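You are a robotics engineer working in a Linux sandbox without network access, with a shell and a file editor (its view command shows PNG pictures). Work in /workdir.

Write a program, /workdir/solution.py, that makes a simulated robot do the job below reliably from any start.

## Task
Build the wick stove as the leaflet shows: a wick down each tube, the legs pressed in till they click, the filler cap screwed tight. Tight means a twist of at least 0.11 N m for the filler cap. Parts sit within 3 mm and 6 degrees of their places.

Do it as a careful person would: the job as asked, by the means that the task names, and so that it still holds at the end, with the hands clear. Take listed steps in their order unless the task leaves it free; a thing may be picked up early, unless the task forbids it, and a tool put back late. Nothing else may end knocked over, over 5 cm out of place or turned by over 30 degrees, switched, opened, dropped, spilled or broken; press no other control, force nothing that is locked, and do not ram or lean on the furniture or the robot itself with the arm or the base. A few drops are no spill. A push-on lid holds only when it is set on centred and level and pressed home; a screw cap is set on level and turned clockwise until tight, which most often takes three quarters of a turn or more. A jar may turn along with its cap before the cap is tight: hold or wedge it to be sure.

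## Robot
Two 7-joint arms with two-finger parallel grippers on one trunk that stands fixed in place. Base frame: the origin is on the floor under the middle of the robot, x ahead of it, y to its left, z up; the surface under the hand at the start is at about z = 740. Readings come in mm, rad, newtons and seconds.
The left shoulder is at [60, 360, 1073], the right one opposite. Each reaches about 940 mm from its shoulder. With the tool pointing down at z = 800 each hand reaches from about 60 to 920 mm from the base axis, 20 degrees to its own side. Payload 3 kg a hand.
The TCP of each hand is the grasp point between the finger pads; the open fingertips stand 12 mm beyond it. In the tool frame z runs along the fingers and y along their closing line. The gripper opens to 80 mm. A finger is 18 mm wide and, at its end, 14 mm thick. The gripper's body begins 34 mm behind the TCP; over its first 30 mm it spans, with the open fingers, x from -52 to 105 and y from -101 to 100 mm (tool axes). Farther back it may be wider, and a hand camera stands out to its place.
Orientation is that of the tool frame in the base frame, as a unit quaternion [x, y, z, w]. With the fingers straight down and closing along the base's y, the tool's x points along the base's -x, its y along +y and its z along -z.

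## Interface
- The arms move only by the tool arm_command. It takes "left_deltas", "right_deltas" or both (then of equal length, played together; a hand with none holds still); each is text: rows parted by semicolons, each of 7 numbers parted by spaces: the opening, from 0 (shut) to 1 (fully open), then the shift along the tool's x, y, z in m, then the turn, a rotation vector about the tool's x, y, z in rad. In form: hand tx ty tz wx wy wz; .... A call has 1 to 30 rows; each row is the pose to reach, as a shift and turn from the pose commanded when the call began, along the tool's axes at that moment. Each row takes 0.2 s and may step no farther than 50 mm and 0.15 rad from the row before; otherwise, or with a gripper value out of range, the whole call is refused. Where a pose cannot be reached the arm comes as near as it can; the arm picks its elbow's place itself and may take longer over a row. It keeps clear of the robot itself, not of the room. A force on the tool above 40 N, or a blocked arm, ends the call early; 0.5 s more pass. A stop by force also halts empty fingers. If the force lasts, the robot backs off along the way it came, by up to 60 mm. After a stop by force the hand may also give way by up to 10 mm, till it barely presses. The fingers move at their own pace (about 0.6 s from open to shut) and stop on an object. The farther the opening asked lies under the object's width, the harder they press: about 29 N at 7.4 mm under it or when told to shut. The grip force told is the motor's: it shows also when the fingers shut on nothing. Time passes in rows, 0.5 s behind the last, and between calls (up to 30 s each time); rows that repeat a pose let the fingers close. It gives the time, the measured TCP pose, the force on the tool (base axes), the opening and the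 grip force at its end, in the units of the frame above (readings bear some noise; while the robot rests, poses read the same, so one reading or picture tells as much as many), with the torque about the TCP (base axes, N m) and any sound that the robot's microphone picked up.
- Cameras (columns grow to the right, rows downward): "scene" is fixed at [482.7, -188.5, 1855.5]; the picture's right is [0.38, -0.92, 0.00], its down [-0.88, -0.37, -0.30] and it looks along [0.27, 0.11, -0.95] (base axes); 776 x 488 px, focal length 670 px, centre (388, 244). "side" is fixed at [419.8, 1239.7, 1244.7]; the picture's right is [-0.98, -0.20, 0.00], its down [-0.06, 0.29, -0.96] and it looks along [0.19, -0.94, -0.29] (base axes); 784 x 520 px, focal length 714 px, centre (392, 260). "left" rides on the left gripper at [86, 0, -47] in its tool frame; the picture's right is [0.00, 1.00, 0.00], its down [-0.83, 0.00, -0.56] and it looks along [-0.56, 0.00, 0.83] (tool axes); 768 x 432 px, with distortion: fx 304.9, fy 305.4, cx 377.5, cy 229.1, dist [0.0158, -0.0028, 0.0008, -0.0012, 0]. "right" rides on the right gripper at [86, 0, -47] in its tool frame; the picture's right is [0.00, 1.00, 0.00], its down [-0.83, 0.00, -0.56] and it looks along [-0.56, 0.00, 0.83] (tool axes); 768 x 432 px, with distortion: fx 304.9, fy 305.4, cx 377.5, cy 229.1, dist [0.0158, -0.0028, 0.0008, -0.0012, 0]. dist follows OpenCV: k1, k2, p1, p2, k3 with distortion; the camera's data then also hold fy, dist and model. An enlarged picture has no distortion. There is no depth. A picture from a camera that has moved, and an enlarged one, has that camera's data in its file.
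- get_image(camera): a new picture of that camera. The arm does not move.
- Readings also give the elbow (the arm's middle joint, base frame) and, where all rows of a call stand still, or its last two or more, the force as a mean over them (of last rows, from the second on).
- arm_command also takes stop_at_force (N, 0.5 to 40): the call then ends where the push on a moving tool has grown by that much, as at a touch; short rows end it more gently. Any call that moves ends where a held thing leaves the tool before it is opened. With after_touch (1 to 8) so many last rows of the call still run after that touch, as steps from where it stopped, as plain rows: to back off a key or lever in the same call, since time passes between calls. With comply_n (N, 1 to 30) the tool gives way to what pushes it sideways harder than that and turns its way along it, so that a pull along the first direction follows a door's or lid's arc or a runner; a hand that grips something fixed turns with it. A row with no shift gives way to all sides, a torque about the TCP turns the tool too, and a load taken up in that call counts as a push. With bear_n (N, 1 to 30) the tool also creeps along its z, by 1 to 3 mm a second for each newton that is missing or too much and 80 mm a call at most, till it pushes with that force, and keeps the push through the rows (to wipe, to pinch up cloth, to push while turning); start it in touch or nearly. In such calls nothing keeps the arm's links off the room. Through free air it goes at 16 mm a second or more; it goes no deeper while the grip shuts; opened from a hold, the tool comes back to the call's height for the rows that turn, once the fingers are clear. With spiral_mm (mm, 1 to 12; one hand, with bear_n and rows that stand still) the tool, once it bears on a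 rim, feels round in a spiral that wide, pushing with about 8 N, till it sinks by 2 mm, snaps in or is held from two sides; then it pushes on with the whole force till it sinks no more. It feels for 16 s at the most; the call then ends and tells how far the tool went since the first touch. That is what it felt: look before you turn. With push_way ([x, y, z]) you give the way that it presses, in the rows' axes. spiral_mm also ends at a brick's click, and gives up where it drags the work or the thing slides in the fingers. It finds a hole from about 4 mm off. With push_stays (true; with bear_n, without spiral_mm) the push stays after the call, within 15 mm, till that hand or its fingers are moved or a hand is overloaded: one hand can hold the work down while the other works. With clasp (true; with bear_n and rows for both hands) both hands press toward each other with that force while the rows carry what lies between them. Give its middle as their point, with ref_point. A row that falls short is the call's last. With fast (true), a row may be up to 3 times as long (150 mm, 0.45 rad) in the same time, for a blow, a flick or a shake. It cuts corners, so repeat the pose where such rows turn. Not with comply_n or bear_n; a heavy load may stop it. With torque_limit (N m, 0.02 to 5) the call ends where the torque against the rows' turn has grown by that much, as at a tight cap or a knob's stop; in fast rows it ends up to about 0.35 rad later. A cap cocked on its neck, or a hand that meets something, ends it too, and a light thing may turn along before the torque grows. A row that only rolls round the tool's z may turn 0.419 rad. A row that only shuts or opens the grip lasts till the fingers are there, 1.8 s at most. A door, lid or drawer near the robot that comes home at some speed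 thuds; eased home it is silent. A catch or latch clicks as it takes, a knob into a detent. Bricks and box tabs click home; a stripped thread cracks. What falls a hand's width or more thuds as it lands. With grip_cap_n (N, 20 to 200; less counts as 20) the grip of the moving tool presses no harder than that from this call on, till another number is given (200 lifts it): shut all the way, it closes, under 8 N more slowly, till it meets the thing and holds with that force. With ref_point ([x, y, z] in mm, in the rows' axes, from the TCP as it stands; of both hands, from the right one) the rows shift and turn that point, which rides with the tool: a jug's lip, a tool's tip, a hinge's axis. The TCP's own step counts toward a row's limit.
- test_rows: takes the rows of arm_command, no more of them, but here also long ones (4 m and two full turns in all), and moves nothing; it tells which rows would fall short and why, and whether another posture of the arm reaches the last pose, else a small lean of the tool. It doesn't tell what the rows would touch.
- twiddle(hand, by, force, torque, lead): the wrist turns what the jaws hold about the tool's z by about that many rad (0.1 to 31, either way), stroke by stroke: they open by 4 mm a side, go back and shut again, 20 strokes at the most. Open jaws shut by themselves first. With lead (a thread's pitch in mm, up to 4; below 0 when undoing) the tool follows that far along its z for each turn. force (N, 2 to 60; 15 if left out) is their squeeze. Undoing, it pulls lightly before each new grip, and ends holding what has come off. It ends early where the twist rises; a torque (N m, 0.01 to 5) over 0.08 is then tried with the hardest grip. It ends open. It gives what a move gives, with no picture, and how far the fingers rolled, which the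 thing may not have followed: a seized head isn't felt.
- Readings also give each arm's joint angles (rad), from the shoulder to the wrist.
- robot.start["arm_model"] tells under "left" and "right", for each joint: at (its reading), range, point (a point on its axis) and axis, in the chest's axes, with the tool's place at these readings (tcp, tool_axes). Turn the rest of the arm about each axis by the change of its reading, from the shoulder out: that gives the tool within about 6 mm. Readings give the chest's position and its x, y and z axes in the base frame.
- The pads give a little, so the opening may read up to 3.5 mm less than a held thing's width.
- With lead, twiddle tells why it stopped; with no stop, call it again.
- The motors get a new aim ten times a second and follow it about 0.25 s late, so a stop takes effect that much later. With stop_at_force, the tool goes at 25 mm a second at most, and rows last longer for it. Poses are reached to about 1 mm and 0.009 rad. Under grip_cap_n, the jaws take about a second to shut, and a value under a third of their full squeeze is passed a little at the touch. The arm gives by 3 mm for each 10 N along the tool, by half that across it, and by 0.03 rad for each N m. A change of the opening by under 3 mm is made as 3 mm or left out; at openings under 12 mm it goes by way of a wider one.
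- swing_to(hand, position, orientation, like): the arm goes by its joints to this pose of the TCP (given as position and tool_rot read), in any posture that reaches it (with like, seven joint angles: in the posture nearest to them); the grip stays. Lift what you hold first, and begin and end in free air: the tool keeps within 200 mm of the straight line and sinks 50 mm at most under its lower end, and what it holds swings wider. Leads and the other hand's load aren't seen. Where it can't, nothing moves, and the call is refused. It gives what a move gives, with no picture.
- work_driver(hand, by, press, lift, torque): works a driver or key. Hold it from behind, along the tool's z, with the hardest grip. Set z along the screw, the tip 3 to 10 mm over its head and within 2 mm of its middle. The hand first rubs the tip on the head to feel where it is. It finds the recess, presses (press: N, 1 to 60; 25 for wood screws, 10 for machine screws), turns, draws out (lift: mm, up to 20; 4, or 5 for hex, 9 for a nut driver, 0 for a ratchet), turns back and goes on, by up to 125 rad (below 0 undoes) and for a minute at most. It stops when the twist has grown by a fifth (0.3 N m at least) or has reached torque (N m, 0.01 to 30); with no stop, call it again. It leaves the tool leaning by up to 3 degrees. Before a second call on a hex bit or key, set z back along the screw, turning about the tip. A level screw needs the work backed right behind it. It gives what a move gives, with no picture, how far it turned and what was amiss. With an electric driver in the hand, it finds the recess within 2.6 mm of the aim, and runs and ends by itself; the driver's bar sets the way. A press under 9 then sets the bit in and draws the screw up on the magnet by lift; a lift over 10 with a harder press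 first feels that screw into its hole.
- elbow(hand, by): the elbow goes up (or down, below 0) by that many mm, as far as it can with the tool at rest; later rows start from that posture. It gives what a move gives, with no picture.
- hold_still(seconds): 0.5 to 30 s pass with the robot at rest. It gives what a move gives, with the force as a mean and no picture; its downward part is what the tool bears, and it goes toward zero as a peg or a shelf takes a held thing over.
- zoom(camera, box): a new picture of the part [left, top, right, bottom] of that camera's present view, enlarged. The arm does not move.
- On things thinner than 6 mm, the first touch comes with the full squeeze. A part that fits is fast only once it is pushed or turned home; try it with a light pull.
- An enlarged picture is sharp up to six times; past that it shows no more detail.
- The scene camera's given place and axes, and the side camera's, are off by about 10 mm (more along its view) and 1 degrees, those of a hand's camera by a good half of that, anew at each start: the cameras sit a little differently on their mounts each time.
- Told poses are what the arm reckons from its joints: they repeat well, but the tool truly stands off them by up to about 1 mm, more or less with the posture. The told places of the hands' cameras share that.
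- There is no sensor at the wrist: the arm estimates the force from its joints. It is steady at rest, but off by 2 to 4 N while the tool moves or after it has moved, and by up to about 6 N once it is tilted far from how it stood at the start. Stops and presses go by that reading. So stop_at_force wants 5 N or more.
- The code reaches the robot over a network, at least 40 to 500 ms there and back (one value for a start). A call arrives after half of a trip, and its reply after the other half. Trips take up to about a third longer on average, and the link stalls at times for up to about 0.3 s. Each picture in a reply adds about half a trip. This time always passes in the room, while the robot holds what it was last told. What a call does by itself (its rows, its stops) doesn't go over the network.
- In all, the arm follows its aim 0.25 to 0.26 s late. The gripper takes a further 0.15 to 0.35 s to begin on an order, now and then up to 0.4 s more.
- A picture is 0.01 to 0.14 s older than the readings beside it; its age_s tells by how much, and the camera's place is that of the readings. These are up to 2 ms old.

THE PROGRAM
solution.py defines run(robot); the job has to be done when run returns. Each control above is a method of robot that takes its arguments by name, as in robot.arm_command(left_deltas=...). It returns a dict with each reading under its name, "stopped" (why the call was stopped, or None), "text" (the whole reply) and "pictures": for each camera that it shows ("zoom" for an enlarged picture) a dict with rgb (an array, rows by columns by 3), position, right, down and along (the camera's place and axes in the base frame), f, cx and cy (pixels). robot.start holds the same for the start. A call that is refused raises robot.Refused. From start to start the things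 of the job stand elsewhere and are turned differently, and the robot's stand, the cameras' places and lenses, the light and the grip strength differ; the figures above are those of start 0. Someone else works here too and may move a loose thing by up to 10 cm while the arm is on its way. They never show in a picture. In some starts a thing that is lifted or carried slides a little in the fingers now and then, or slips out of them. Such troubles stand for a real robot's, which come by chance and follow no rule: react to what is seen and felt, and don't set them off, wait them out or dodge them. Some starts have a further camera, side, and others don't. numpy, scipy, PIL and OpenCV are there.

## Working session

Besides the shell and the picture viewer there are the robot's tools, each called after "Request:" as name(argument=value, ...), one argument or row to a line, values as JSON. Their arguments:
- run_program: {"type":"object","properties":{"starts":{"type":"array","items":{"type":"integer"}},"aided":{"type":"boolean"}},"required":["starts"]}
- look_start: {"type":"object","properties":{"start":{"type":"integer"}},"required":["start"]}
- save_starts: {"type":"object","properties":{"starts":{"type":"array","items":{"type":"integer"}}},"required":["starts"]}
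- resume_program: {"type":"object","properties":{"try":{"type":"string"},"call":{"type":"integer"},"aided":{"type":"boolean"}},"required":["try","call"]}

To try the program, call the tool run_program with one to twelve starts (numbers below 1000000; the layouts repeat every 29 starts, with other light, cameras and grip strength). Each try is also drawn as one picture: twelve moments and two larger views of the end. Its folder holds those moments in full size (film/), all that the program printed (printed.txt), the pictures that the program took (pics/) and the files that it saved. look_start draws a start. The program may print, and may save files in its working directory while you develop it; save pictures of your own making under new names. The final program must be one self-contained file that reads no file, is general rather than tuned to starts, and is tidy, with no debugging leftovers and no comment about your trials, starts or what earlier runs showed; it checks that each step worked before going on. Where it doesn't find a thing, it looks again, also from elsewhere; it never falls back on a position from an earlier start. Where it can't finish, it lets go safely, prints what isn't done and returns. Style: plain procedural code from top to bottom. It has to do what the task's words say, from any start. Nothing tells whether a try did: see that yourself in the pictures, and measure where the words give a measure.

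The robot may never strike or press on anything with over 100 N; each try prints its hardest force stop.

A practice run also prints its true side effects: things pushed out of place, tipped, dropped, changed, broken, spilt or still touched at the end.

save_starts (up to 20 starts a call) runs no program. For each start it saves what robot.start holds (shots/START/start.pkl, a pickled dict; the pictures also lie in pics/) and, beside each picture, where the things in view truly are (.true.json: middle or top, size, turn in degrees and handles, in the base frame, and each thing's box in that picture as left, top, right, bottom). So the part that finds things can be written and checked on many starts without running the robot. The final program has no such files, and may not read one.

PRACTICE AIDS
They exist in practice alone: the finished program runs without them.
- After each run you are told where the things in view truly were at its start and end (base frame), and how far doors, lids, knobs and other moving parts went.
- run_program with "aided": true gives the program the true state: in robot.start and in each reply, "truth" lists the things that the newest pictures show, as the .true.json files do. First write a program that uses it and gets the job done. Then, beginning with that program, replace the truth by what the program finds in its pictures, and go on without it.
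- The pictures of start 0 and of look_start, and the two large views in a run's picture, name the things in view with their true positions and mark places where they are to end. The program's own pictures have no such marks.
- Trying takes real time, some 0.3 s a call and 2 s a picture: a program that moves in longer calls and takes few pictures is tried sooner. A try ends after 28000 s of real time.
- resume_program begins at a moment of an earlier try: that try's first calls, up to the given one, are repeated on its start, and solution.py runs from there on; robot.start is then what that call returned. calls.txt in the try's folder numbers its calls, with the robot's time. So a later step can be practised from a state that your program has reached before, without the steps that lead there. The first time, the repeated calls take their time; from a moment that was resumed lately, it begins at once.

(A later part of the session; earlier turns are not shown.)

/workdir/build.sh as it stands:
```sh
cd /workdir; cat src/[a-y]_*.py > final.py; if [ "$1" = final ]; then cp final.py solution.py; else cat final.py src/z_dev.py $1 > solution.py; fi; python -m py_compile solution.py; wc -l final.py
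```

Request:
run_program(
  starts=[94,93,116,117,118,119,120,121,122,128,129,130],
  aided=true,
)

```text
start 94: the program ran to its end; ended at 677 s after 410 calls; force stops 0; side effects: none; picture: runs/032_start94/film.png
truly, at the start (base frame, mm): stove tank middle [824.0, 74.0, 792.0], turned -97.0 degrees; cotton wick middle [646.0, 381.0, 777.0], turned -95.0 degrees; cotton wick middle [686.0, 378.0, 777.0], turned -95.0 degrees; cotton wick middle [642.0, 341.0, 777.0], turned -95.0 degrees; cotton wick middle [682.0, 338.0, 777.0], turned -95.0 degrees; cotton wick middle [639.0, 301.0, 777.0], turned -95.0 degrees; cotton wick middle [679.0, 298.0, 777.0], turned -95.0 degrees; small burner sleeve middle [766.0, 355.0, 776.0], turned 164.0 degrees; large burner sleeve middle [911.0, 340.0, 775.0], turned -120.0 degrees; pan ring middle [815.0, -239.0, 755.0], turned 64.0 degrees; filler cap middle [621.0, 138.0, 751.0], turned 159.0 degrees; stove leg middle [617.0, -16.0, 811.0], turned -91.0 degrees; stove leg middle [616.0, -61.0, 811.0], turned -91.0 degrees; stove leg middle [615.0, -106.0, 811.0], turned -91.0 degrees; leg block middle [616.0, -61.0, 755.0], turned -91.0 degrees
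truly, at the end (base frame, mm): stove tank middle [790.0, 31.0, 792.0], turned -58.0 degrees; cotton wick middle [812.0, -4.0, 821.0], turned -100.0 degrees; cotton wick middle [831.0, 32.0, 821.0], turned -100.0 degrees; cotton wick middle [810.0, 67.0, 821.0], turned -96.0 degrees; cotton wick middle [771.0, -6.0, 821.0], turned 110.0 degrees; cotton wick middle [750.0, 30.0, 821.0], turned -96.0 degrees; cotton wick middle [768.0, 66.0, 821.0], turned -96.0 degrees; small burner sleeve middle [790.0, 32.0, 871.0], turned 161.0 degrees; large burner sleeve middle [790.0, 30.0, 870.0], turned -119.0 degrees; pan ring middle [790.0, 29.0, 924.0], turned -178.0 degrees; filler cap middle [708.0, -20.0, 823.0], turned 159.0 degrees; stove leg middle [871.0, 81.0, 856.0], turned -77.0 degrees; stove leg middle [794.0, -64.0, 856.0], turned -107.0 degrees; stove leg middle [707.0, 76.0, 856.0], turned -87.0 degrees; wick block middle [662.0, 339.0, 753.0], turned -95.0 degrees; leg block middle [616.0, -61.0, 755.0], turned -91.0 degrees
#410 The stove is built.
#410 cpu 32 s, 92 views

start 93: the program ran to its end; ended at 608 s after 393 calls; force stops 0; side effects: none; picture: runs/032_start93/film.png
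truly, at the start (base frame, mm): stove tank middle [779.0, 65.0, 792.0], turned -92.0 degrees; cotton wick middle [574.0, 328.0, 777.0], turned -93.0 degrees; cotton wick middle [614.0, 325.0, 777.0], turned -93.0 degrees; cotton wick middle [571.0, 288.0, 777.0], turned -93.0 degrees; cotton wick middle [611.0, 285.0, 777.0], turned -93.0 degrees; cotton wick middle [569.0, 248.0, 777.0], turned -93.0 degrees; cotton wick middle [609.0, 245.0, 777.0], turned -93.0 degrees; small burner sleeve middle [898.0, 300.0, 776.0], turned 144.0 degrees; large burner sleeve middle [771.0, 416.0, 775.0], turned -8.0 degrees; pan ring middle [808.0, -213.0, 755.0], turned 5.0 degrees; filler cap middle [547.0, -161.0, 751.0], turned 5.0 degrees; stove leg middle [612.0, -136.0, 811.0], turned -88.0 degrees; stove leg middle [613.0, -181.0, 811.0], turned -88.0 degrees; stove leg middle [615.0, -226.0, 811.0], turned -88.0 degrees; wick block middle [591.0, 287.0, 753.0], turned -93.0 degrees; leg block middle [613.0, -181.0, 755.0], turned -88.0 degrees
truly, at the end (base frame, mm): stove tank middle [698.0, 24.0, 792.0], turned -101.0 degrees; cotton wick middle [737.0, 38.0, 821.0], turned -91.0 degrees; cotton wick middle [690.0, -16.0, 821.0], turned -91.0 degrees; cotton wick middle [660.0, 10.0, 821.0], turned -89.0 degrees; cotton wick middle [730.0, -3.0, 821.0], turned -95.0 degrees; cotton wick middle [667.0, 50.0, 821.0], turned -89.0 degrees; cotton wick middle [705.0, 64.0, 821.0], turned -88.0 degrees; small burner sleeve middle [698.0, 24.0, 871.0], turned 145.0 degrees; large burner sleeve middle [698.0, 24.0, 870.0], turned -10.0 degrees; pan ring middle [698.0, 26.0, 924.0], turned 19.0 degrees; filler cap middle [603.0, 42.0, 823.0], turned 8.0 degrees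; stove leg middle [667.0, 113.0, 856.0], turned -90.0 degrees; stove leg middle [636.0, -48.0, 856.0], turned -21.0 degrees; stove leg middle [791.0, 6.0, 856.0], turned -92.0 degrees; wick block middle [591.0, 287.0, 753.0], turned -93.0 degrees; leg block middle [613.0, -181.0, 755.0], turned -88.0 degrees
#393 The stove is built.
#393 cpu 28 s, 93 views

start 116: the program ran to its end; ended at 704 s after 403 calls; force stops 0; side effects: none; picture: runs/032_start116/film.png
truly, at the start (base frame, mm): stove tank middle [806.0, -32.0, 792.0], turned 89.0 degrees; cotton wick middle [576.0, 244.0, 777.0], turned -85.0 degrees; cotton wick middle [616.0, 247.0, 777.0], turned -85.0 degrees; cotton wick middle [580.0, 204.0, 777.0], turned -85.0 degrees; cotton wick middle [619.0, 208.0, 777.0], turned -85.0 degrees; cotton wick middle [583.0, 164.0, 777.0], turned -85.0 degrees; cotton wick middle [623.0, 168.0, 777.0], turned -85.0 degrees; small burner sleeve middle [826.0, 436.0, 776.0], turned 176.0 degrees; large burner sleeve middle [790.0, 237.0, 775.0], turned 21.0 degrees; pan ring middle [828.0, -352.0, 755.0], turned -169.0 degrees; filler cap middle [581.0, 3.0, 751.0], turned 15.0 degrees; stove leg middle [610.0, -65.0, 811.0], turned -97.0 degrees; stove leg middle [605.0, -110.0, 811.0], turned -97.0 degrees; stove leg middle [599.0, -154.0, 811.0], turned -97.0 degrees; wick block middle [599.0, 206.0, 753.0], turned -85.0 degrees; leg block middle [605.0, -110.0, 755.0], turned -97.0 degrees
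truly, at the end (base frame, mm): stove tank middle [784.0, -67.0, 792.0], turned -121.0 degrees; cotton wick middle [824.0, -67.0, 821.0], turned 140.0 degrees; cotton wick middle [805.0, -31.0, 821.0], turned 152.0 degrees; cotton wick middle [804.0, -102.0, 821.0], turned 56.0 degrees; cotton wick middle [743.0, -65.0, 821.0], turned -168.0 degrees; cotton wick middle [762.0, -102.0, 821.0], turned -81.0 degrees; cotton wick middle [764.0, -30.0, 821.0], turned -84.0 degrees; small burner sleeve middle [784.0, -66.0, 871.0], turned 179.0 degrees; large burner sleeve middle [784.0, -67.0, 870.0], turned -40.0 degrees; pan ring middle [785.0, -68.0, 924.0], turned -121.0 degrees; filler cap middle [701.0, -16.0, 822.0], turned -114.0 degrees; stove leg middle [786.0, 28.0, 856.0], turned -80.0 degrees; stove leg middle [865.0, -116.0, 856.0], turned -140.0 degrees; stove leg middle [701.0, -112.0, 856.0], turned -110.0 degrees; wick block middle [599.0, 206.0, 753.0], turned -85.0 degrees; leg block middle [604.0, -110.0, 755.0], turned -97.0 degrees
#403 The stove is built.
#403 cpu 35 s, 98 views

start 117: the program ran to its end; ended at 604 s after 385 calls; force stops 0; side effects: none; picture: runs/032_start117/film.png
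truly, at the start (base frame, mm): stove tank middle [793.0, -55.0, 792.0], turned -92.0 degrees; cotton wick middle [631.0, 194.0, 777.0], turned -76.0 degrees; cotton wick middle [669.0, 204.0, 777.0], turned -76.0 degrees; cotton wick middle [640.0, 156.0, 777.0], turned -76.0 degrees; cotton wick middle [679.0, 165.0, 777.0], turned -76.0 degrees; cotton wick middle [650.0, 117.0, 777.0], turned -76.0 degrees; cotton wick middle [689.0, 126.0, 777.0], turned -76.0 degrees; small burner sleeve middle [659.0, 377.0, 776.0], turned 88.0 degrees; large burner sleeve middle [797.0, 173.0, 775.0], turned -81.0 degrees; pan ring middle [797.0, -365.0, 755.0], turned -73.0 degrees; filler cap middle [602.0, 32.0, 751.0], turned -156.0 degrees; stove leg middle [604.0, -275.0, 811.0], turned -83.0 degrees; stove leg middle [610.0, -320.0, 811.0], turned -83.0 degrees; stove leg middle [615.0, -365.0, 811.0], turned -83.0 degrees; wick block middle [660.0, 160.0, 753.0], turned -76.0 degrees; leg block middle [610.0, -320.0, 755.0], turned -83.0 degrees
truly, at the end (base frame, mm): stove tank middle [695.0, -104.0, 792.0], turned -74.0 degrees; cotton wick middle [723.0, -74.0, 821.0], turned -68.0 degrees; cotton wick middle [655.0, -93.0, 821.0], turned -69.0 degrees; cotton wick middle [666.0, -133.0, 821.0], turned -69.0 degrees; cotton wick middle [683.0, -64.0, 821.0], turned -72.0 degrees; cotton wick middle [706.0, -143.0, 821.0], turned -72.0 degrees; cotton wick middle [734.0, -114.0, 821.0], turned -74.0 degrees; small burner sleeve middle [694.0, -104.0, 871.0], turned 87.0 degrees; large burner sleeve middle [695.0, -103.0, 870.0], turned -83.0 degrees; pan ring middle [697.0, -102.0, 924.0], turned -74.0 degrees; filler cap middle [601.0, -130.0, 822.0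], turned 100.0 degrees; stove leg middle [626.0, -37.0, 856.0], turned -83.0 degrees; stove leg middle [786.0, -78.0, 856.0], turned -13.0 degrees; stove leg middle [671.0, -196.0, 856.0], turned -83.0 degrees; leg block middle [610.0, -320.0, 755.0], turned -83.0 degrees; wick block middle [659.0, 160.0, 753.0], turned -76.0 degrees
#385 The stove is built.
#385 cpu 32 s, 95 views

start 118: the program ran to its end; ended at 876 s after 464 calls; force stops 0; side effects: none; picture: runs/032_start118/film.png
truly, at the start (base frame, mm): stove tank middle [821.0, -12.0, 792.0], turned -98.0 degrees; cotton wick middle [575.0, 209.0, 777.0], turned -93.0 degrees; cotton wick middle [615.0, 207.0, 777.0], turned -93.0 degrees; cotton wick middle [573.0, 169.0, 777.0], turned -93.0 degrees; cotton wick middle [613.0, 167.0, 777.0], turned -93.0 degrees; cotton wick middle [571.0, 129.0, 777.0], turned -93.0 degrees; cotton wick middle [611.0, 127.0, 777.0], turned -93.0 degrees; small burner sleeve middle [700.0, 451.0, 776.0], turned -32.0 degrees; large burner sleeve middle [830.0, 232.0, 775.0], turned -124.0 degrees; pan ring middle [811.0, -387.0, 755.0], turned 147.0 degrees; filler cap middle [591.0, -392.0, 751.0], turned 2.0 degrees; stove leg middle [618.0, -178.0, 811.0], turned -94.0 degrees; stove leg middle [615.0, -223.0, 811.0], turned -94.0 degrees; stove leg middle [613.0, -268.0, 811.0], turned -94.0 degrees; leg block middle [615.0, -223.0, 755.0], turned -94.0 degrees; wick block middle [593.0, 168.0, 753.0], turned -93.0 degrees
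truly, at the end (base frame, mm): stove tank middle [732.0, -41.0, 792.0], turned -110.0 degrees; cotton wick middle [758.0, -73.0, 821.0], turned -87.0 degrees; cotton wick middle [772.0, -34.0, 821.0], turned -85.0 degrees; cotton wick middle [718.0, -80.0, 821.0], turned -167.0 degrees; cotton wick middle [747.0, -3.0, 821.0], turned -94.0 degrees; cotton wick middle [692.0, -49.0, 821.0], turned -88.0 degrees; cotton wick middle [706.0, -10.0, 821.0], turned -92.0 degrees; small burner sleeve middle [732.0, -42.0, 871.0], turned -36.0 degrees; large burner sleeve middle [733.0, -42.0, 870.0], turned -159.0 degrees; pan ring middle [731.0, -43.0, 924.0], turned 130.0 degrees; filler cap middle [641.0, -8.0, 823.0], turned -138.0 degrees; stove leg middle [716.0, 52.0, 856.0], turned -91.0 degrees; stove leg middle [822.0, -74.0, 856.0], turned -11.0 degrees; stove leg middle [659.0, -102.0, 856.0], turned 0.0 degrees; leg block middle [615.0, -223.0, 755.0], turned -94.0 degrees; wick block middle [593.0, 167.0, 753.0], turned -94.0 degrees
#53 the cap slipped out of the right hand
#418 the ring slipped out of the right hand
#464 The stove is built.
#464 cpu 104 s, 117 views

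start 119: the program ran to its end; ended at 591 s after 370 calls; force stops 0; side effects: none; picture: runs/032_start119/film.png
truly, at the start (base frame, mm): stove tank middle [797.0, 23.0, 792.0], turned -86.0 degrees; cotton wick middle [610.0, 293.0, 777.0], turned -95.0 degrees; cotton wick middle [650.0, 289.0, 777.0], turned -95.0 degrees; cotton wick middle [607.0, 253.0, 777.0], turned -95.0 degrees; cotton wick middle [646.0, 249.0, 777.0], turned -95.0 degrees; cotton wick middle [603.0, 213.0, 777.0], turned -95.0 degrees; cotton wick middle [643.0, 209.0, 777.0], turned -95.0 degrees; small burner sleeve middle [714.0, 389.0, 776.0], turned 152.0 degrees; large burner sleeve middle [882.0, 277.0, 775.0], turned 16.0 degrees; pan ring middle [789.0, -265.0, 755.0], turned 166.0 degrees; filler cap middle [603.0, 96.0, 751.0], turned 116.0 degrees; stove leg middle [603.0, -110.0, 811.0], turned -92.0 degrees; stove leg middle [601.0, -155.0, 811.0], turned -92.0 degrees; stove leg middle [599.0, -200.0, 811.0], turned -92.0 degrees; leg block middle [601.0, -155.0, 755.0], turned -92.0 degrees; wick block middle [627.0, 251.0, 753.0], turned -95.0 degrees
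truly, at the end (base frame, mm): stove tank middle [749.0, -11.0, 792.0], turned -115.0 degrees; cotton wick middle [772.0, -45.0, 821.0], turned -94.0 degrees; cotton wick middle [789.0, -8.0, 821.0], turned -94.0 degrees; cotton wick middle [732.0, -48.0, 821.0], turned -93.0 degrees; cotton wick middle [708.0, -16.0, 821.0], turned -94.0 degrees; cotton wick middle [724.0, 22.0, 821.0], turned -91.0 degrees; cotton wick middle [766.0, 26.0, 821.0], turned -97.0 degrees; small burner sleeve middle [749.0, -12.0, 871.0], turned 151.0 degrees; large burner sleeve middle [750.0, -11.0, 870.0], turned 14.0 degrees; pan ring middle [747.0, -13.0, 924.0], turned 125.0 degrees; filler cap middle [660.0, 29.0, 822.0], turned 114.0 degrees; stove leg middle [740.0, 83.0, 856.0], turned -95.0 degrees; stove leg middle [835.0, -51.0, 856.0], turned -134.0 degrees; stove leg middle [671.0, -66.0, 856.0], turned 6.0 degrees; wick block middle [627.0, 251.0, 753.0], turned -95.0 degrees; leg block middle [601.0, -155.0, 755.0], turned -92.0 degrees
#370 The stove is built.
#370 cpu 35 s, 95 views

start 120: the program ran to its end; ended at 697 s after 398 calls; force stops 0; side effects: none; picture: runs/032_start120/film.png
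truly, at the start (base frame, mm): stove tank middle [795.0, -43.0, 792.0], turned -18.0 degrees; cotton wick middle [632.0, 245.0, 777.0], turned -63.0 degrees; cotton wick middle [668.0, 264.0, 777.0], turned -63.0 degrees; cotton wick middle [651.0, 210.0, 777.0], turned -63.0 degrees; cotton wick middle [686.0, 228.0, 777.0], turned -63.0 degrees; cotton wick middle [669.0, 174.0, 777.0], turned -63.0 degrees; cotton wick middle [705.0, 193.0, 777.0], turned -63.0 degrees; small burner sleeve middle [771.0, 405.0, 776.0], turned 21.0 degrees; large burner sleeve middle [910.0, 224.0, 775.0], turned -103.0 degrees; pan ring middle [817.0, -448.0, 755.0], turned 3.0 degrees; filler cap middle [576.0, 36.0, 751.0], turned 41.0 degrees; stove leg middle [648.0, -281.0, 811.0], turned -113.0 degrees; stove leg middle [630.0, -322.0, 811.0], turned -113.0 degrees; stove leg middle [612.0, -364.0, 811.0], turned -113.0 degrees; leg block middle [630.0, -322.0, 755.0], turned -113.0 degrees; wick block middle [668.0, 219.0, 753.0], turned -63.0 degrees
truly, at the end (base frame, mm): stove tank middle [737.0, -43.0, 792.0], turned -3.0 degrees; cotton wick middle [719.0, -7.0, 821.0], turned -62.0 degrees; cotton wick middle [760.0, -9.0, 821.0], turned -64.0 degrees; cotton wick middle [696.0, -40.0, 821.0], turned -61.0 degrees; cotton wick middle [715.0, -77.0, 821.0], turned -65.0 degrees; cotton wick middle [756.0, -79.0, 821.0], turned -63.0 degrees; cotton wick middle [778.0, -45.0, 821.0], turned -94.0 degrees; small burner sleeve middle [737.0, -43.0, 871.0], turned 16.0 degrees; large burner sleeve middle [738.0, -43.0, 870.0], turned -100.0 degrees; pan ring middle [737.0, -41.0, 924.0], turned -3.0 degrees; filler cap middle [732.0, -139.0, 822.0], turned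 -67.0 degrees; stove leg middle [742.0, 52.0, 856.0], turned -114.0 degrees; stove leg middle [817.0, -94.0, 856.0], turned -112.0 degrees; stove leg middle [653.0, -86.0, 856.0], turned 15.0 degrees; leg block middle [630.0, -322.0, 755.0], turned -113.0 degrees; wick block middle [668.0, 219.0, 753.0], turned -63.0 degrees
#398 The stove is built.
#398 cpu 33 s, 97 views

start 121: the program ran to its end; ended at 703 s after 409 calls; force stops 0; side effects: none; picture: runs/032_start121/film.png
truly, at the start (base frame, mm): stove tank middle [823.0, 47.0, 792.0], turned -91.0 degrees; cotton wick middle [597.0, 332.0, 777.0], turned -104.0 degrees; cotton wick middle [635.0, 322.0, 777.0], turned -104.0 degrees; cotton wick middle [587.0, 293.0, 777.0], turned -104.0 degrees; cotton wick middle [625.0, 283.0, 777.0], turned -104.0 degrees; cotton wick middle [577.0, 255.0, 777.0], turned -104.0 degrees; cotton wick middle [615.0, 245.0, 777.0], turned -104.0 degrees; small burner sleeve middle [633.0, 408.0, 776.0], turned 98.0 degrees; large burner sleeve middle [908.0, 258.0, 775.0], turned -69.0 degrees; pan ring middle [794.0, -297.0, 755.0], turned 6.0 degrees; filler cap middle [615.0, 95.0, 751.0], turned 129.0 degrees; stove leg middle [620.0, -60.0, 811.0], turned -87.0 degrees; stove leg middle [622.0, -105.0, 811.0], turned -87.0 degrees; stove leg middle [625.0, -150.0, 811.0], turned -87.0 degrees; leg block middle [622.0, -105.0, 755.0], turned -87.0 degrees; wick block middle [606.0, 288.0, 753.0], turned -104.0 degrees
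truly, at the end (base frame, mm): stove tank middle [775.0, 15.0, 792.0], turned -48.0 degrees; cotton wick middle [802.0, -15.0, 821.0], turned -111.0 degrees; cotton wick middle [815.0, 24.0, 821.0], turned -109.0 degrees; cotton wick middle [763.0, -24.0, 821.0], turned 170.0 degrees; cotton wick middle [735.0, 6.0, 821.0], turned -110.0 degrees; cotton wick middle [748.0, 45.0, 821.0], turned -106.0 degrees; cotton wick middle [788.0, 55.0, 821.0], turned -110.0 degrees; small burner sleeve middle [776.0, 16.0, 871.0], turned 102.0 degrees; large burner sleeve middle [775.0, 16.0, 870.0], turned -71.0 degrees; pan ring middle [774.0, 16.0, 924.0], turned 73.0 degrees; filler cap middle [704.0, -50.0, 823.0], turned 12.0 degrees; stove leg middle [685.0, 44.0, 856.0], turned -88.0 degrees; stove leg middle [796.0, -78.0, 856.0], turned -86.0 degrees; stove leg middle [845.0, 79.0, 856.0], turned -16.0 degrees; wick block middle [606.0, 288.0, 753.0], turned -104.0 degrees; leg block middle [622.0, -105.0, 755.0], turned -87.0 degrees
#409 The stove is built.
#409 cpu 30 s, 95 views

start 122: the program ran to its end; ended at 609 s after 382 calls; force stops 0; side effects: none; picture: runs/032_start122/film.png
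truly, at the start (base frame, mm): stove tank middle [779.0, 65.0, 792.0], turned -92.0 degrees; cotton wick middle [574.0, 328.0, 777.0], turned -93.0 degrees; cotton wick middle [614.0, 325.0, 777.0], turned -93.0 degrees; cotton wick middle [571.0, 288.0, 777.0], turned -93.0 degrees; cotton wick middle [611.0, 285.0, 777.0], turned -93.0 degrees; cotton wick middle [569.0, 248.0, 777.0], turned -93.0 degrees; cotton wick middle [609.0, 245.0, 777.0], turned -93.0 degrees; small burner sleeve middle [898.0, 300.0, 776.0], turned 144.0 degrees; large burner sleeve middle [771.0, 416.0, 775.0], turned -8.0 degrees; pan ring middle [808.0, -213.0, 755.0], turned 5.0 degrees; filler cap middle [547.0, -161.0, 751.0], turned 5.0 degrees; stove leg middle [612.0, -136.0, 811.0], turned -88.0 degrees; stove leg middle [613.0, -181.0, 811.0], turned -88.0 degrees; stove leg middle [615.0, -226.0, 811.0], turned -88.0 degrees; leg block middle [613.0, -181.0, 755.0], turned -88.0 degrees; wick block middle [591.0, 287.0, 753.0], turned -93.0 degrees
truly, at the end (base frame, mm): stove tank middle [709.0, 23.0, 792.0], turned -110.0 degrees; cotton wick middle [669.0, 15.0, 821.0], turned -89.0 degrees; cotton wick middle [695.0, -16.0, 821.0], turned -89.0 degrees; cotton wick middle [735.0, -9.0, 821.0], turned -87.0 degrees; cotton wick middle [749.0, 30.0, 821.0], turned -88.0 degrees; cotton wick middle [683.0, 54.0, 821.0], turned -88.0 degrees; cotton wick middle [723.0, 62.0, 821.0], turned -88.0 degrees; small burner sleeve middle [709.0, 23.0, 871.0], turned 146.0 degrees; large burner sleeve middle [709.0, 23.0, 870.0], turned -8.0 degrees; pan ring middle [708.0, 25.0, 924.0], turned 11.0 degrees; filler cap middle [617.0, 55.0, 823.0], turned 8.0 degrees;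 stove leg middle [637.0, -39.0, 856.0], turned -9.0 degrees; stove leg middle [692.0, 116.0, 856.0], turned -90.0 degrees; stove leg middle [798.0, -9.0, 856.0], turned -91.0 degrees; wick block middle [592.0, 287.0, 753.0], turned -93.0 degrees; leg block middle [613.0, -182.0, 755.0], turned -88.0 degrees
#382 The stove is built.
#382 cpu 29 s, 94 views

start 128: the program ran to its end; ended at 583 s after 360 calls; force stops 0; side effects: none; picture: runs/032_start128/film.png
truly, at the start (base frame, mm): stove tank middle [701.0, 100.0, 792.0], turned 180.0 degrees; cotton wick middle [654.0, 390.0, 777.0], turned -83.0 degrees; cotton wick middle [694.0, 395.0, 777.0], turned -83.0 degrees; cotton wick middle [659.0, 350.0, 777.0], turned -83.0 degrees; cotton wick middle [699.0, 355.0, 777.0], turned -83.0 degrees; cotton wick middle [663.0, 311.0, 777.0], turned -83.0 degrees; cotton wick middle [703.0, 315.0, 777.0], turned -83.0 degrees; small burner sleeve middle [733.0, 467.0, 776.0], turned 84.0 degrees; large burner sleeve middle [896.0, 334.0, 775.0], turned -82.0 degrees; pan ring middle [804.0, -222.0, 755.0], turned -61.0 degrees; filler cap middle [581.0, 322.0, 751.0], turned -103.0 degrees; stove leg middle [593.0, -118.0, 811.0], turned -95.0 degrees; stove leg middle [589.0, -162.0, 811.0], turned -95.0 degrees; stove leg middle [585.0, -207.0, 811.0], turned -95.0 degrees; leg block middle [589.0, -162.0, 755.0], turned -95.0 degrees; wick block middle [679.0, 353.0, 753.0], turned -83.0 degrees
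truly, at the end (base frame, mm): stove tank middle [689.0, 63.0, 792.0], turned 132.0 degrees; cotton wick middle [701.0, 102.0, 821.0], turned -90.0 degrees; cotton wick middle [662.0, 93.0, 821.0], turned -84.0 degrees; cotton wick middle [717.0, 32.0, 821.0], turned -92.0 degrees; cotton wick middle [649.0, 54.0, 821.0], turned -85.0 degrees; cotton wick middle [677.0, 24.0, 821.0], turned -86.0 degrees; cotton wick middle [729.0, 71.0, 821.0], turned -86.0 degrees; small burner sleeve middle [689.0, 63.0, 871.0], turned 83.0 degrees; large burner sleeve middle [689.0, 63.0, 870.0], turned -103.0 degrees; pan ring middle [688.0, 66.0, 924.0], turned 12.0 degrees; filler cap middle [761.0, 128.0, 823.0], turned 115.0 degrees; stove leg middle [780.0, 34.0, 856.0], turned -129.0 degrees; stove leg middle [669.0, 156.0, 856.0], turned -97.0 degrees; stove leg middle [619.0, -1.0, 856.0], turned 13.0 degrees; wick block middle [678.0, 353.0, 753.0], turned -83.0 degrees; leg block middle [589.0, -163.0, 755.0], turned -96.0 degrees
#360 The stove is built.
#360 cpu 35 s, 93 views

start 129: the program ran to its end; ended at 581 s after 381 calls; force stops 0; side effects: none; picture: runs/032_start129/film.png
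truly, at the start (base frame, mm): stove tank middle [802.0, -90.0, 792.0], turned -105.0 degrees; cotton wick middle [621.0, 207.0, 777.0], turned -90.0 degrees; cotton wick middle [661.0, 207.0, 777.0], turned -90.0 degrees; cotton wick middle [621.0, 167.0, 777.0], turned -90.0 degrees; cotton wick middle [661.0, 167.0, 777.0], turned -90.0 degrees; cotton wick middle [622.0, 127.0, 777.0], turned -90.0 degrees; cotton wick middle [662.0, 127.0, 777.0], turned -90.0 degrees; small burner sleeve middle [749.0, 195.0, 776.0], turned 9.0 degrees; large burner sleeve middle [907.0, 161.0, 775.0], turned -151.0 degrees; pan ring middle [813.0, -437.0, 755.0], turned -143.0 degrees; filler cap middle [608.0, -59.0, 751.0], turned -39.0 degrees; stove leg middle [602.0, -231.0, 811.0], turned -85.0 degrees; stove leg middle [606.0, -276.0, 811.0], turned -85.0 degrees; stove leg middle [609.0, -321.0, 811.0], turned -85.0 degrees; wick block middle [641.0, 167.0, 753.0], turned -90.0 degrees; leg block middle [606.0, -276.0, 755.0], turned -85.0 degrees
truly, at the end (base frame, mm): stove tank middle [742.0, -29.0, 792.0], turned -119.0 degrees; cotton wick middle [763.0, -64.0, 821.0], turned -90.0 degrees; cotton wick middle [784.0, -28.0, 821.0], turned -89.0 degrees; cotton wick middle [722.0, -64.0, 821.0], turned -165.0 degrees; cotton wick middle [763.0, 7.0, 821.0], turned -91.0 degrees; cotton wick middle [702.0, -29.0, 821.0], turned -88.0 degrees; cotton wick middle [721.0, 7.0, 821.0], turned -87.0 degrees; small burner sleeve middle [743.0, -28.0, 871.0], turned 6.0 degrees; large burner sleeve middle [742.0, -29.0, 870.0], turned -154.0 degrees; pan ring middle [744.0, -30.0, 924.0], turned -119.0 degrees; filler cap middle [658.0, 19.0, 822.0], turned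 65.0 degrees; stove leg middle [661.0, -77.0, 856.0], turned -19.0 degrees; stove leg middle [825.0, -75.0, 856.0], turned -58.0 degrees; stove leg middle [741.0, 66.0, 856.0], turned -89.0 degrees; leg block middle [606.0, -276.0, 755.0], turned -85.0 degrees; wick block middle [641.0, 167.0, 753.0], turned -90.0 degrees
#381 The stove is built.
#381 cpu 32 s, 94 views

start 130: the program ran to its end; ended at 636 s after 402 calls; force stops 0; side effects: none; picture: runs/032_start130/film.png
truly, at the start (base frame, mm): stove tank middle [837.0, -42.0, 792.0], turned -6.0 degrees; cotton wick middle [700.0, 224.0, 777.0], turned -89.0 degrees; cotton wick middle [740.0, 225.0, 777.0], turned -89.0 degrees; cotton wick middle [701.0, 184.0, 777.0], turned -89.0 degrees; cotton wick middle [741.0, 185.0, 777.0], turned -89.0 degrees; cotton wick middle [701.0, 144.0, 777.0], turned -89.0 degrees; cotton wick middle [741.0, 145.0, 777.0], turned -89.0 degrees; small burner sleeve middle [704.0, 386.0, 776.0], turned -5.0 degrees; large burner sleeve middle [869.0, 368.0, 775.0], turned 21.0 degrees; pan ring middle [839.0, -304.0, 755.0], turned -176.0 degrees; filler cap middle [560.0, -6.0, 751.0], turned 99.0 degrees; stove leg middle [592.0, -155.0, 811.0], turned -75.0 degrees; stove leg middle [604.0, -198.0, 811.0], turned -75.0 degrees; stove leg middle [616.0, -242.0, 811.0], turned -75.0 degrees; wick block middle [721.0, 185.0, 753.0], turned -89.0 degrees; leg block middle [604.0, -198.0, 755.0], turned -75.0 degrees
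truly, at the end (base frame, mm): stove tank middle [741.0, -29.0, 792.0], turned -10.0 degrees; cotton wick middle [727.0, 9.0, 821.0], turned -85.0 degrees; cotton wick middle [701.0, -22.0, 821.0], turned -85.0 degrees; cotton wick middle [715.0, -61.0, 821.0], turned -93.0 degrees; cotton wick middle [768.0, 2.0, 821.0], turned 180.0 degrees; cotton wick middle [755.0, -68.0, 821.0], turned -87.0 degrees; cotton wick middle [782.0, -37.0, 821.0], turned -95.0 degrees; small burner sleeve middle [741.0, -29.0, 871.0], turned -8.0 degrees; large burner sleeve middle [741.0, -30.0, 870.0], turned 19.0 degrees; pan ring middle [743.0, -30.0, 924.0], turned -130.0 degrees; filler cap middle [724.0, -125.0, 823.0], turned -17.0 degrees; stove leg middle [813.0, -91.0, 856.0], turned -69.0 degrees; stove leg middle [651.0, -62.0, 856.0], turned -9.0 degrees; stove leg middle [758.0, 64.0, 856.0], turned -70.0 degrees; leg block middle [604.0, -198.0, 755.0], turned -75.0 degrees; wick block middle [721.0, 184.0, 753.0], turned -90.0 degrees
#58 the cap slipped out of the right hand
#402 The stove is built.
#402 cpu 57 s, 103 views
```

```bash
cd /workdir && python tools/odd.py 032 | cut -c1-200 | head -30; bash build.sh final; awk 'length>120' solution.py; cp solution.py tmp/final_a.py
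```

```text
032_start116: 31 settle tank 0.91 689.0 [-0.0, -1.4, 1.3]
   45 settle tank 0.53 737.0 [0.1, -0.6, 0.0]
   216 settle tank 0.24 662.0 [0.1, 4.2, -0.0]
   226 settle tank 0.65 655.0 [0.0, -0.6, 0.0]
032_start117: 280 settle large sleeve 0.05 128.0 [11.2, -92.1, -0.2]
   369 settle ring 0.88 255.0 [2.3, 3.0, -0.5]
032_start118: 53 cap/0 pick/rise/move [ 590 -392  884] F[ 0 -2 -1] w0.0 slip
   418 ring/0 pick/rise/move [ 756 -382  850] F[-1  0  1] w0.0 slip
032_start119: 44 settle tank 0.38 741.0 [-0.4, 0.0, 0.0]
032_start120: 372 settle ring 0.07 239.0 [35.0, -70.1, -0.5]
032_start121: 37 settle tank 0.46 693.0 [-0.4, -0.6, -0.0]
032_start122: 257 settle small sleeve 0.05 60.0 [-36.2, -11.3, -0.0]
032_start128: 250 422.3 measure_held small sleeve 0.0 at [731.0, 467.0, 913.0] tilt 0 true-est [0.3, 0.0, -0.3] tilt 0 0s
032_start129: 
032_start130: 33 settle tank 0.9 717.0 [-0.1, -4.2, 3.6]
   58 cap/0 pick/rise/move [561  -6 876] F[-1 -2  0] w0.0 slip
032_start93: 
032_start94: 
1485 final.py
```

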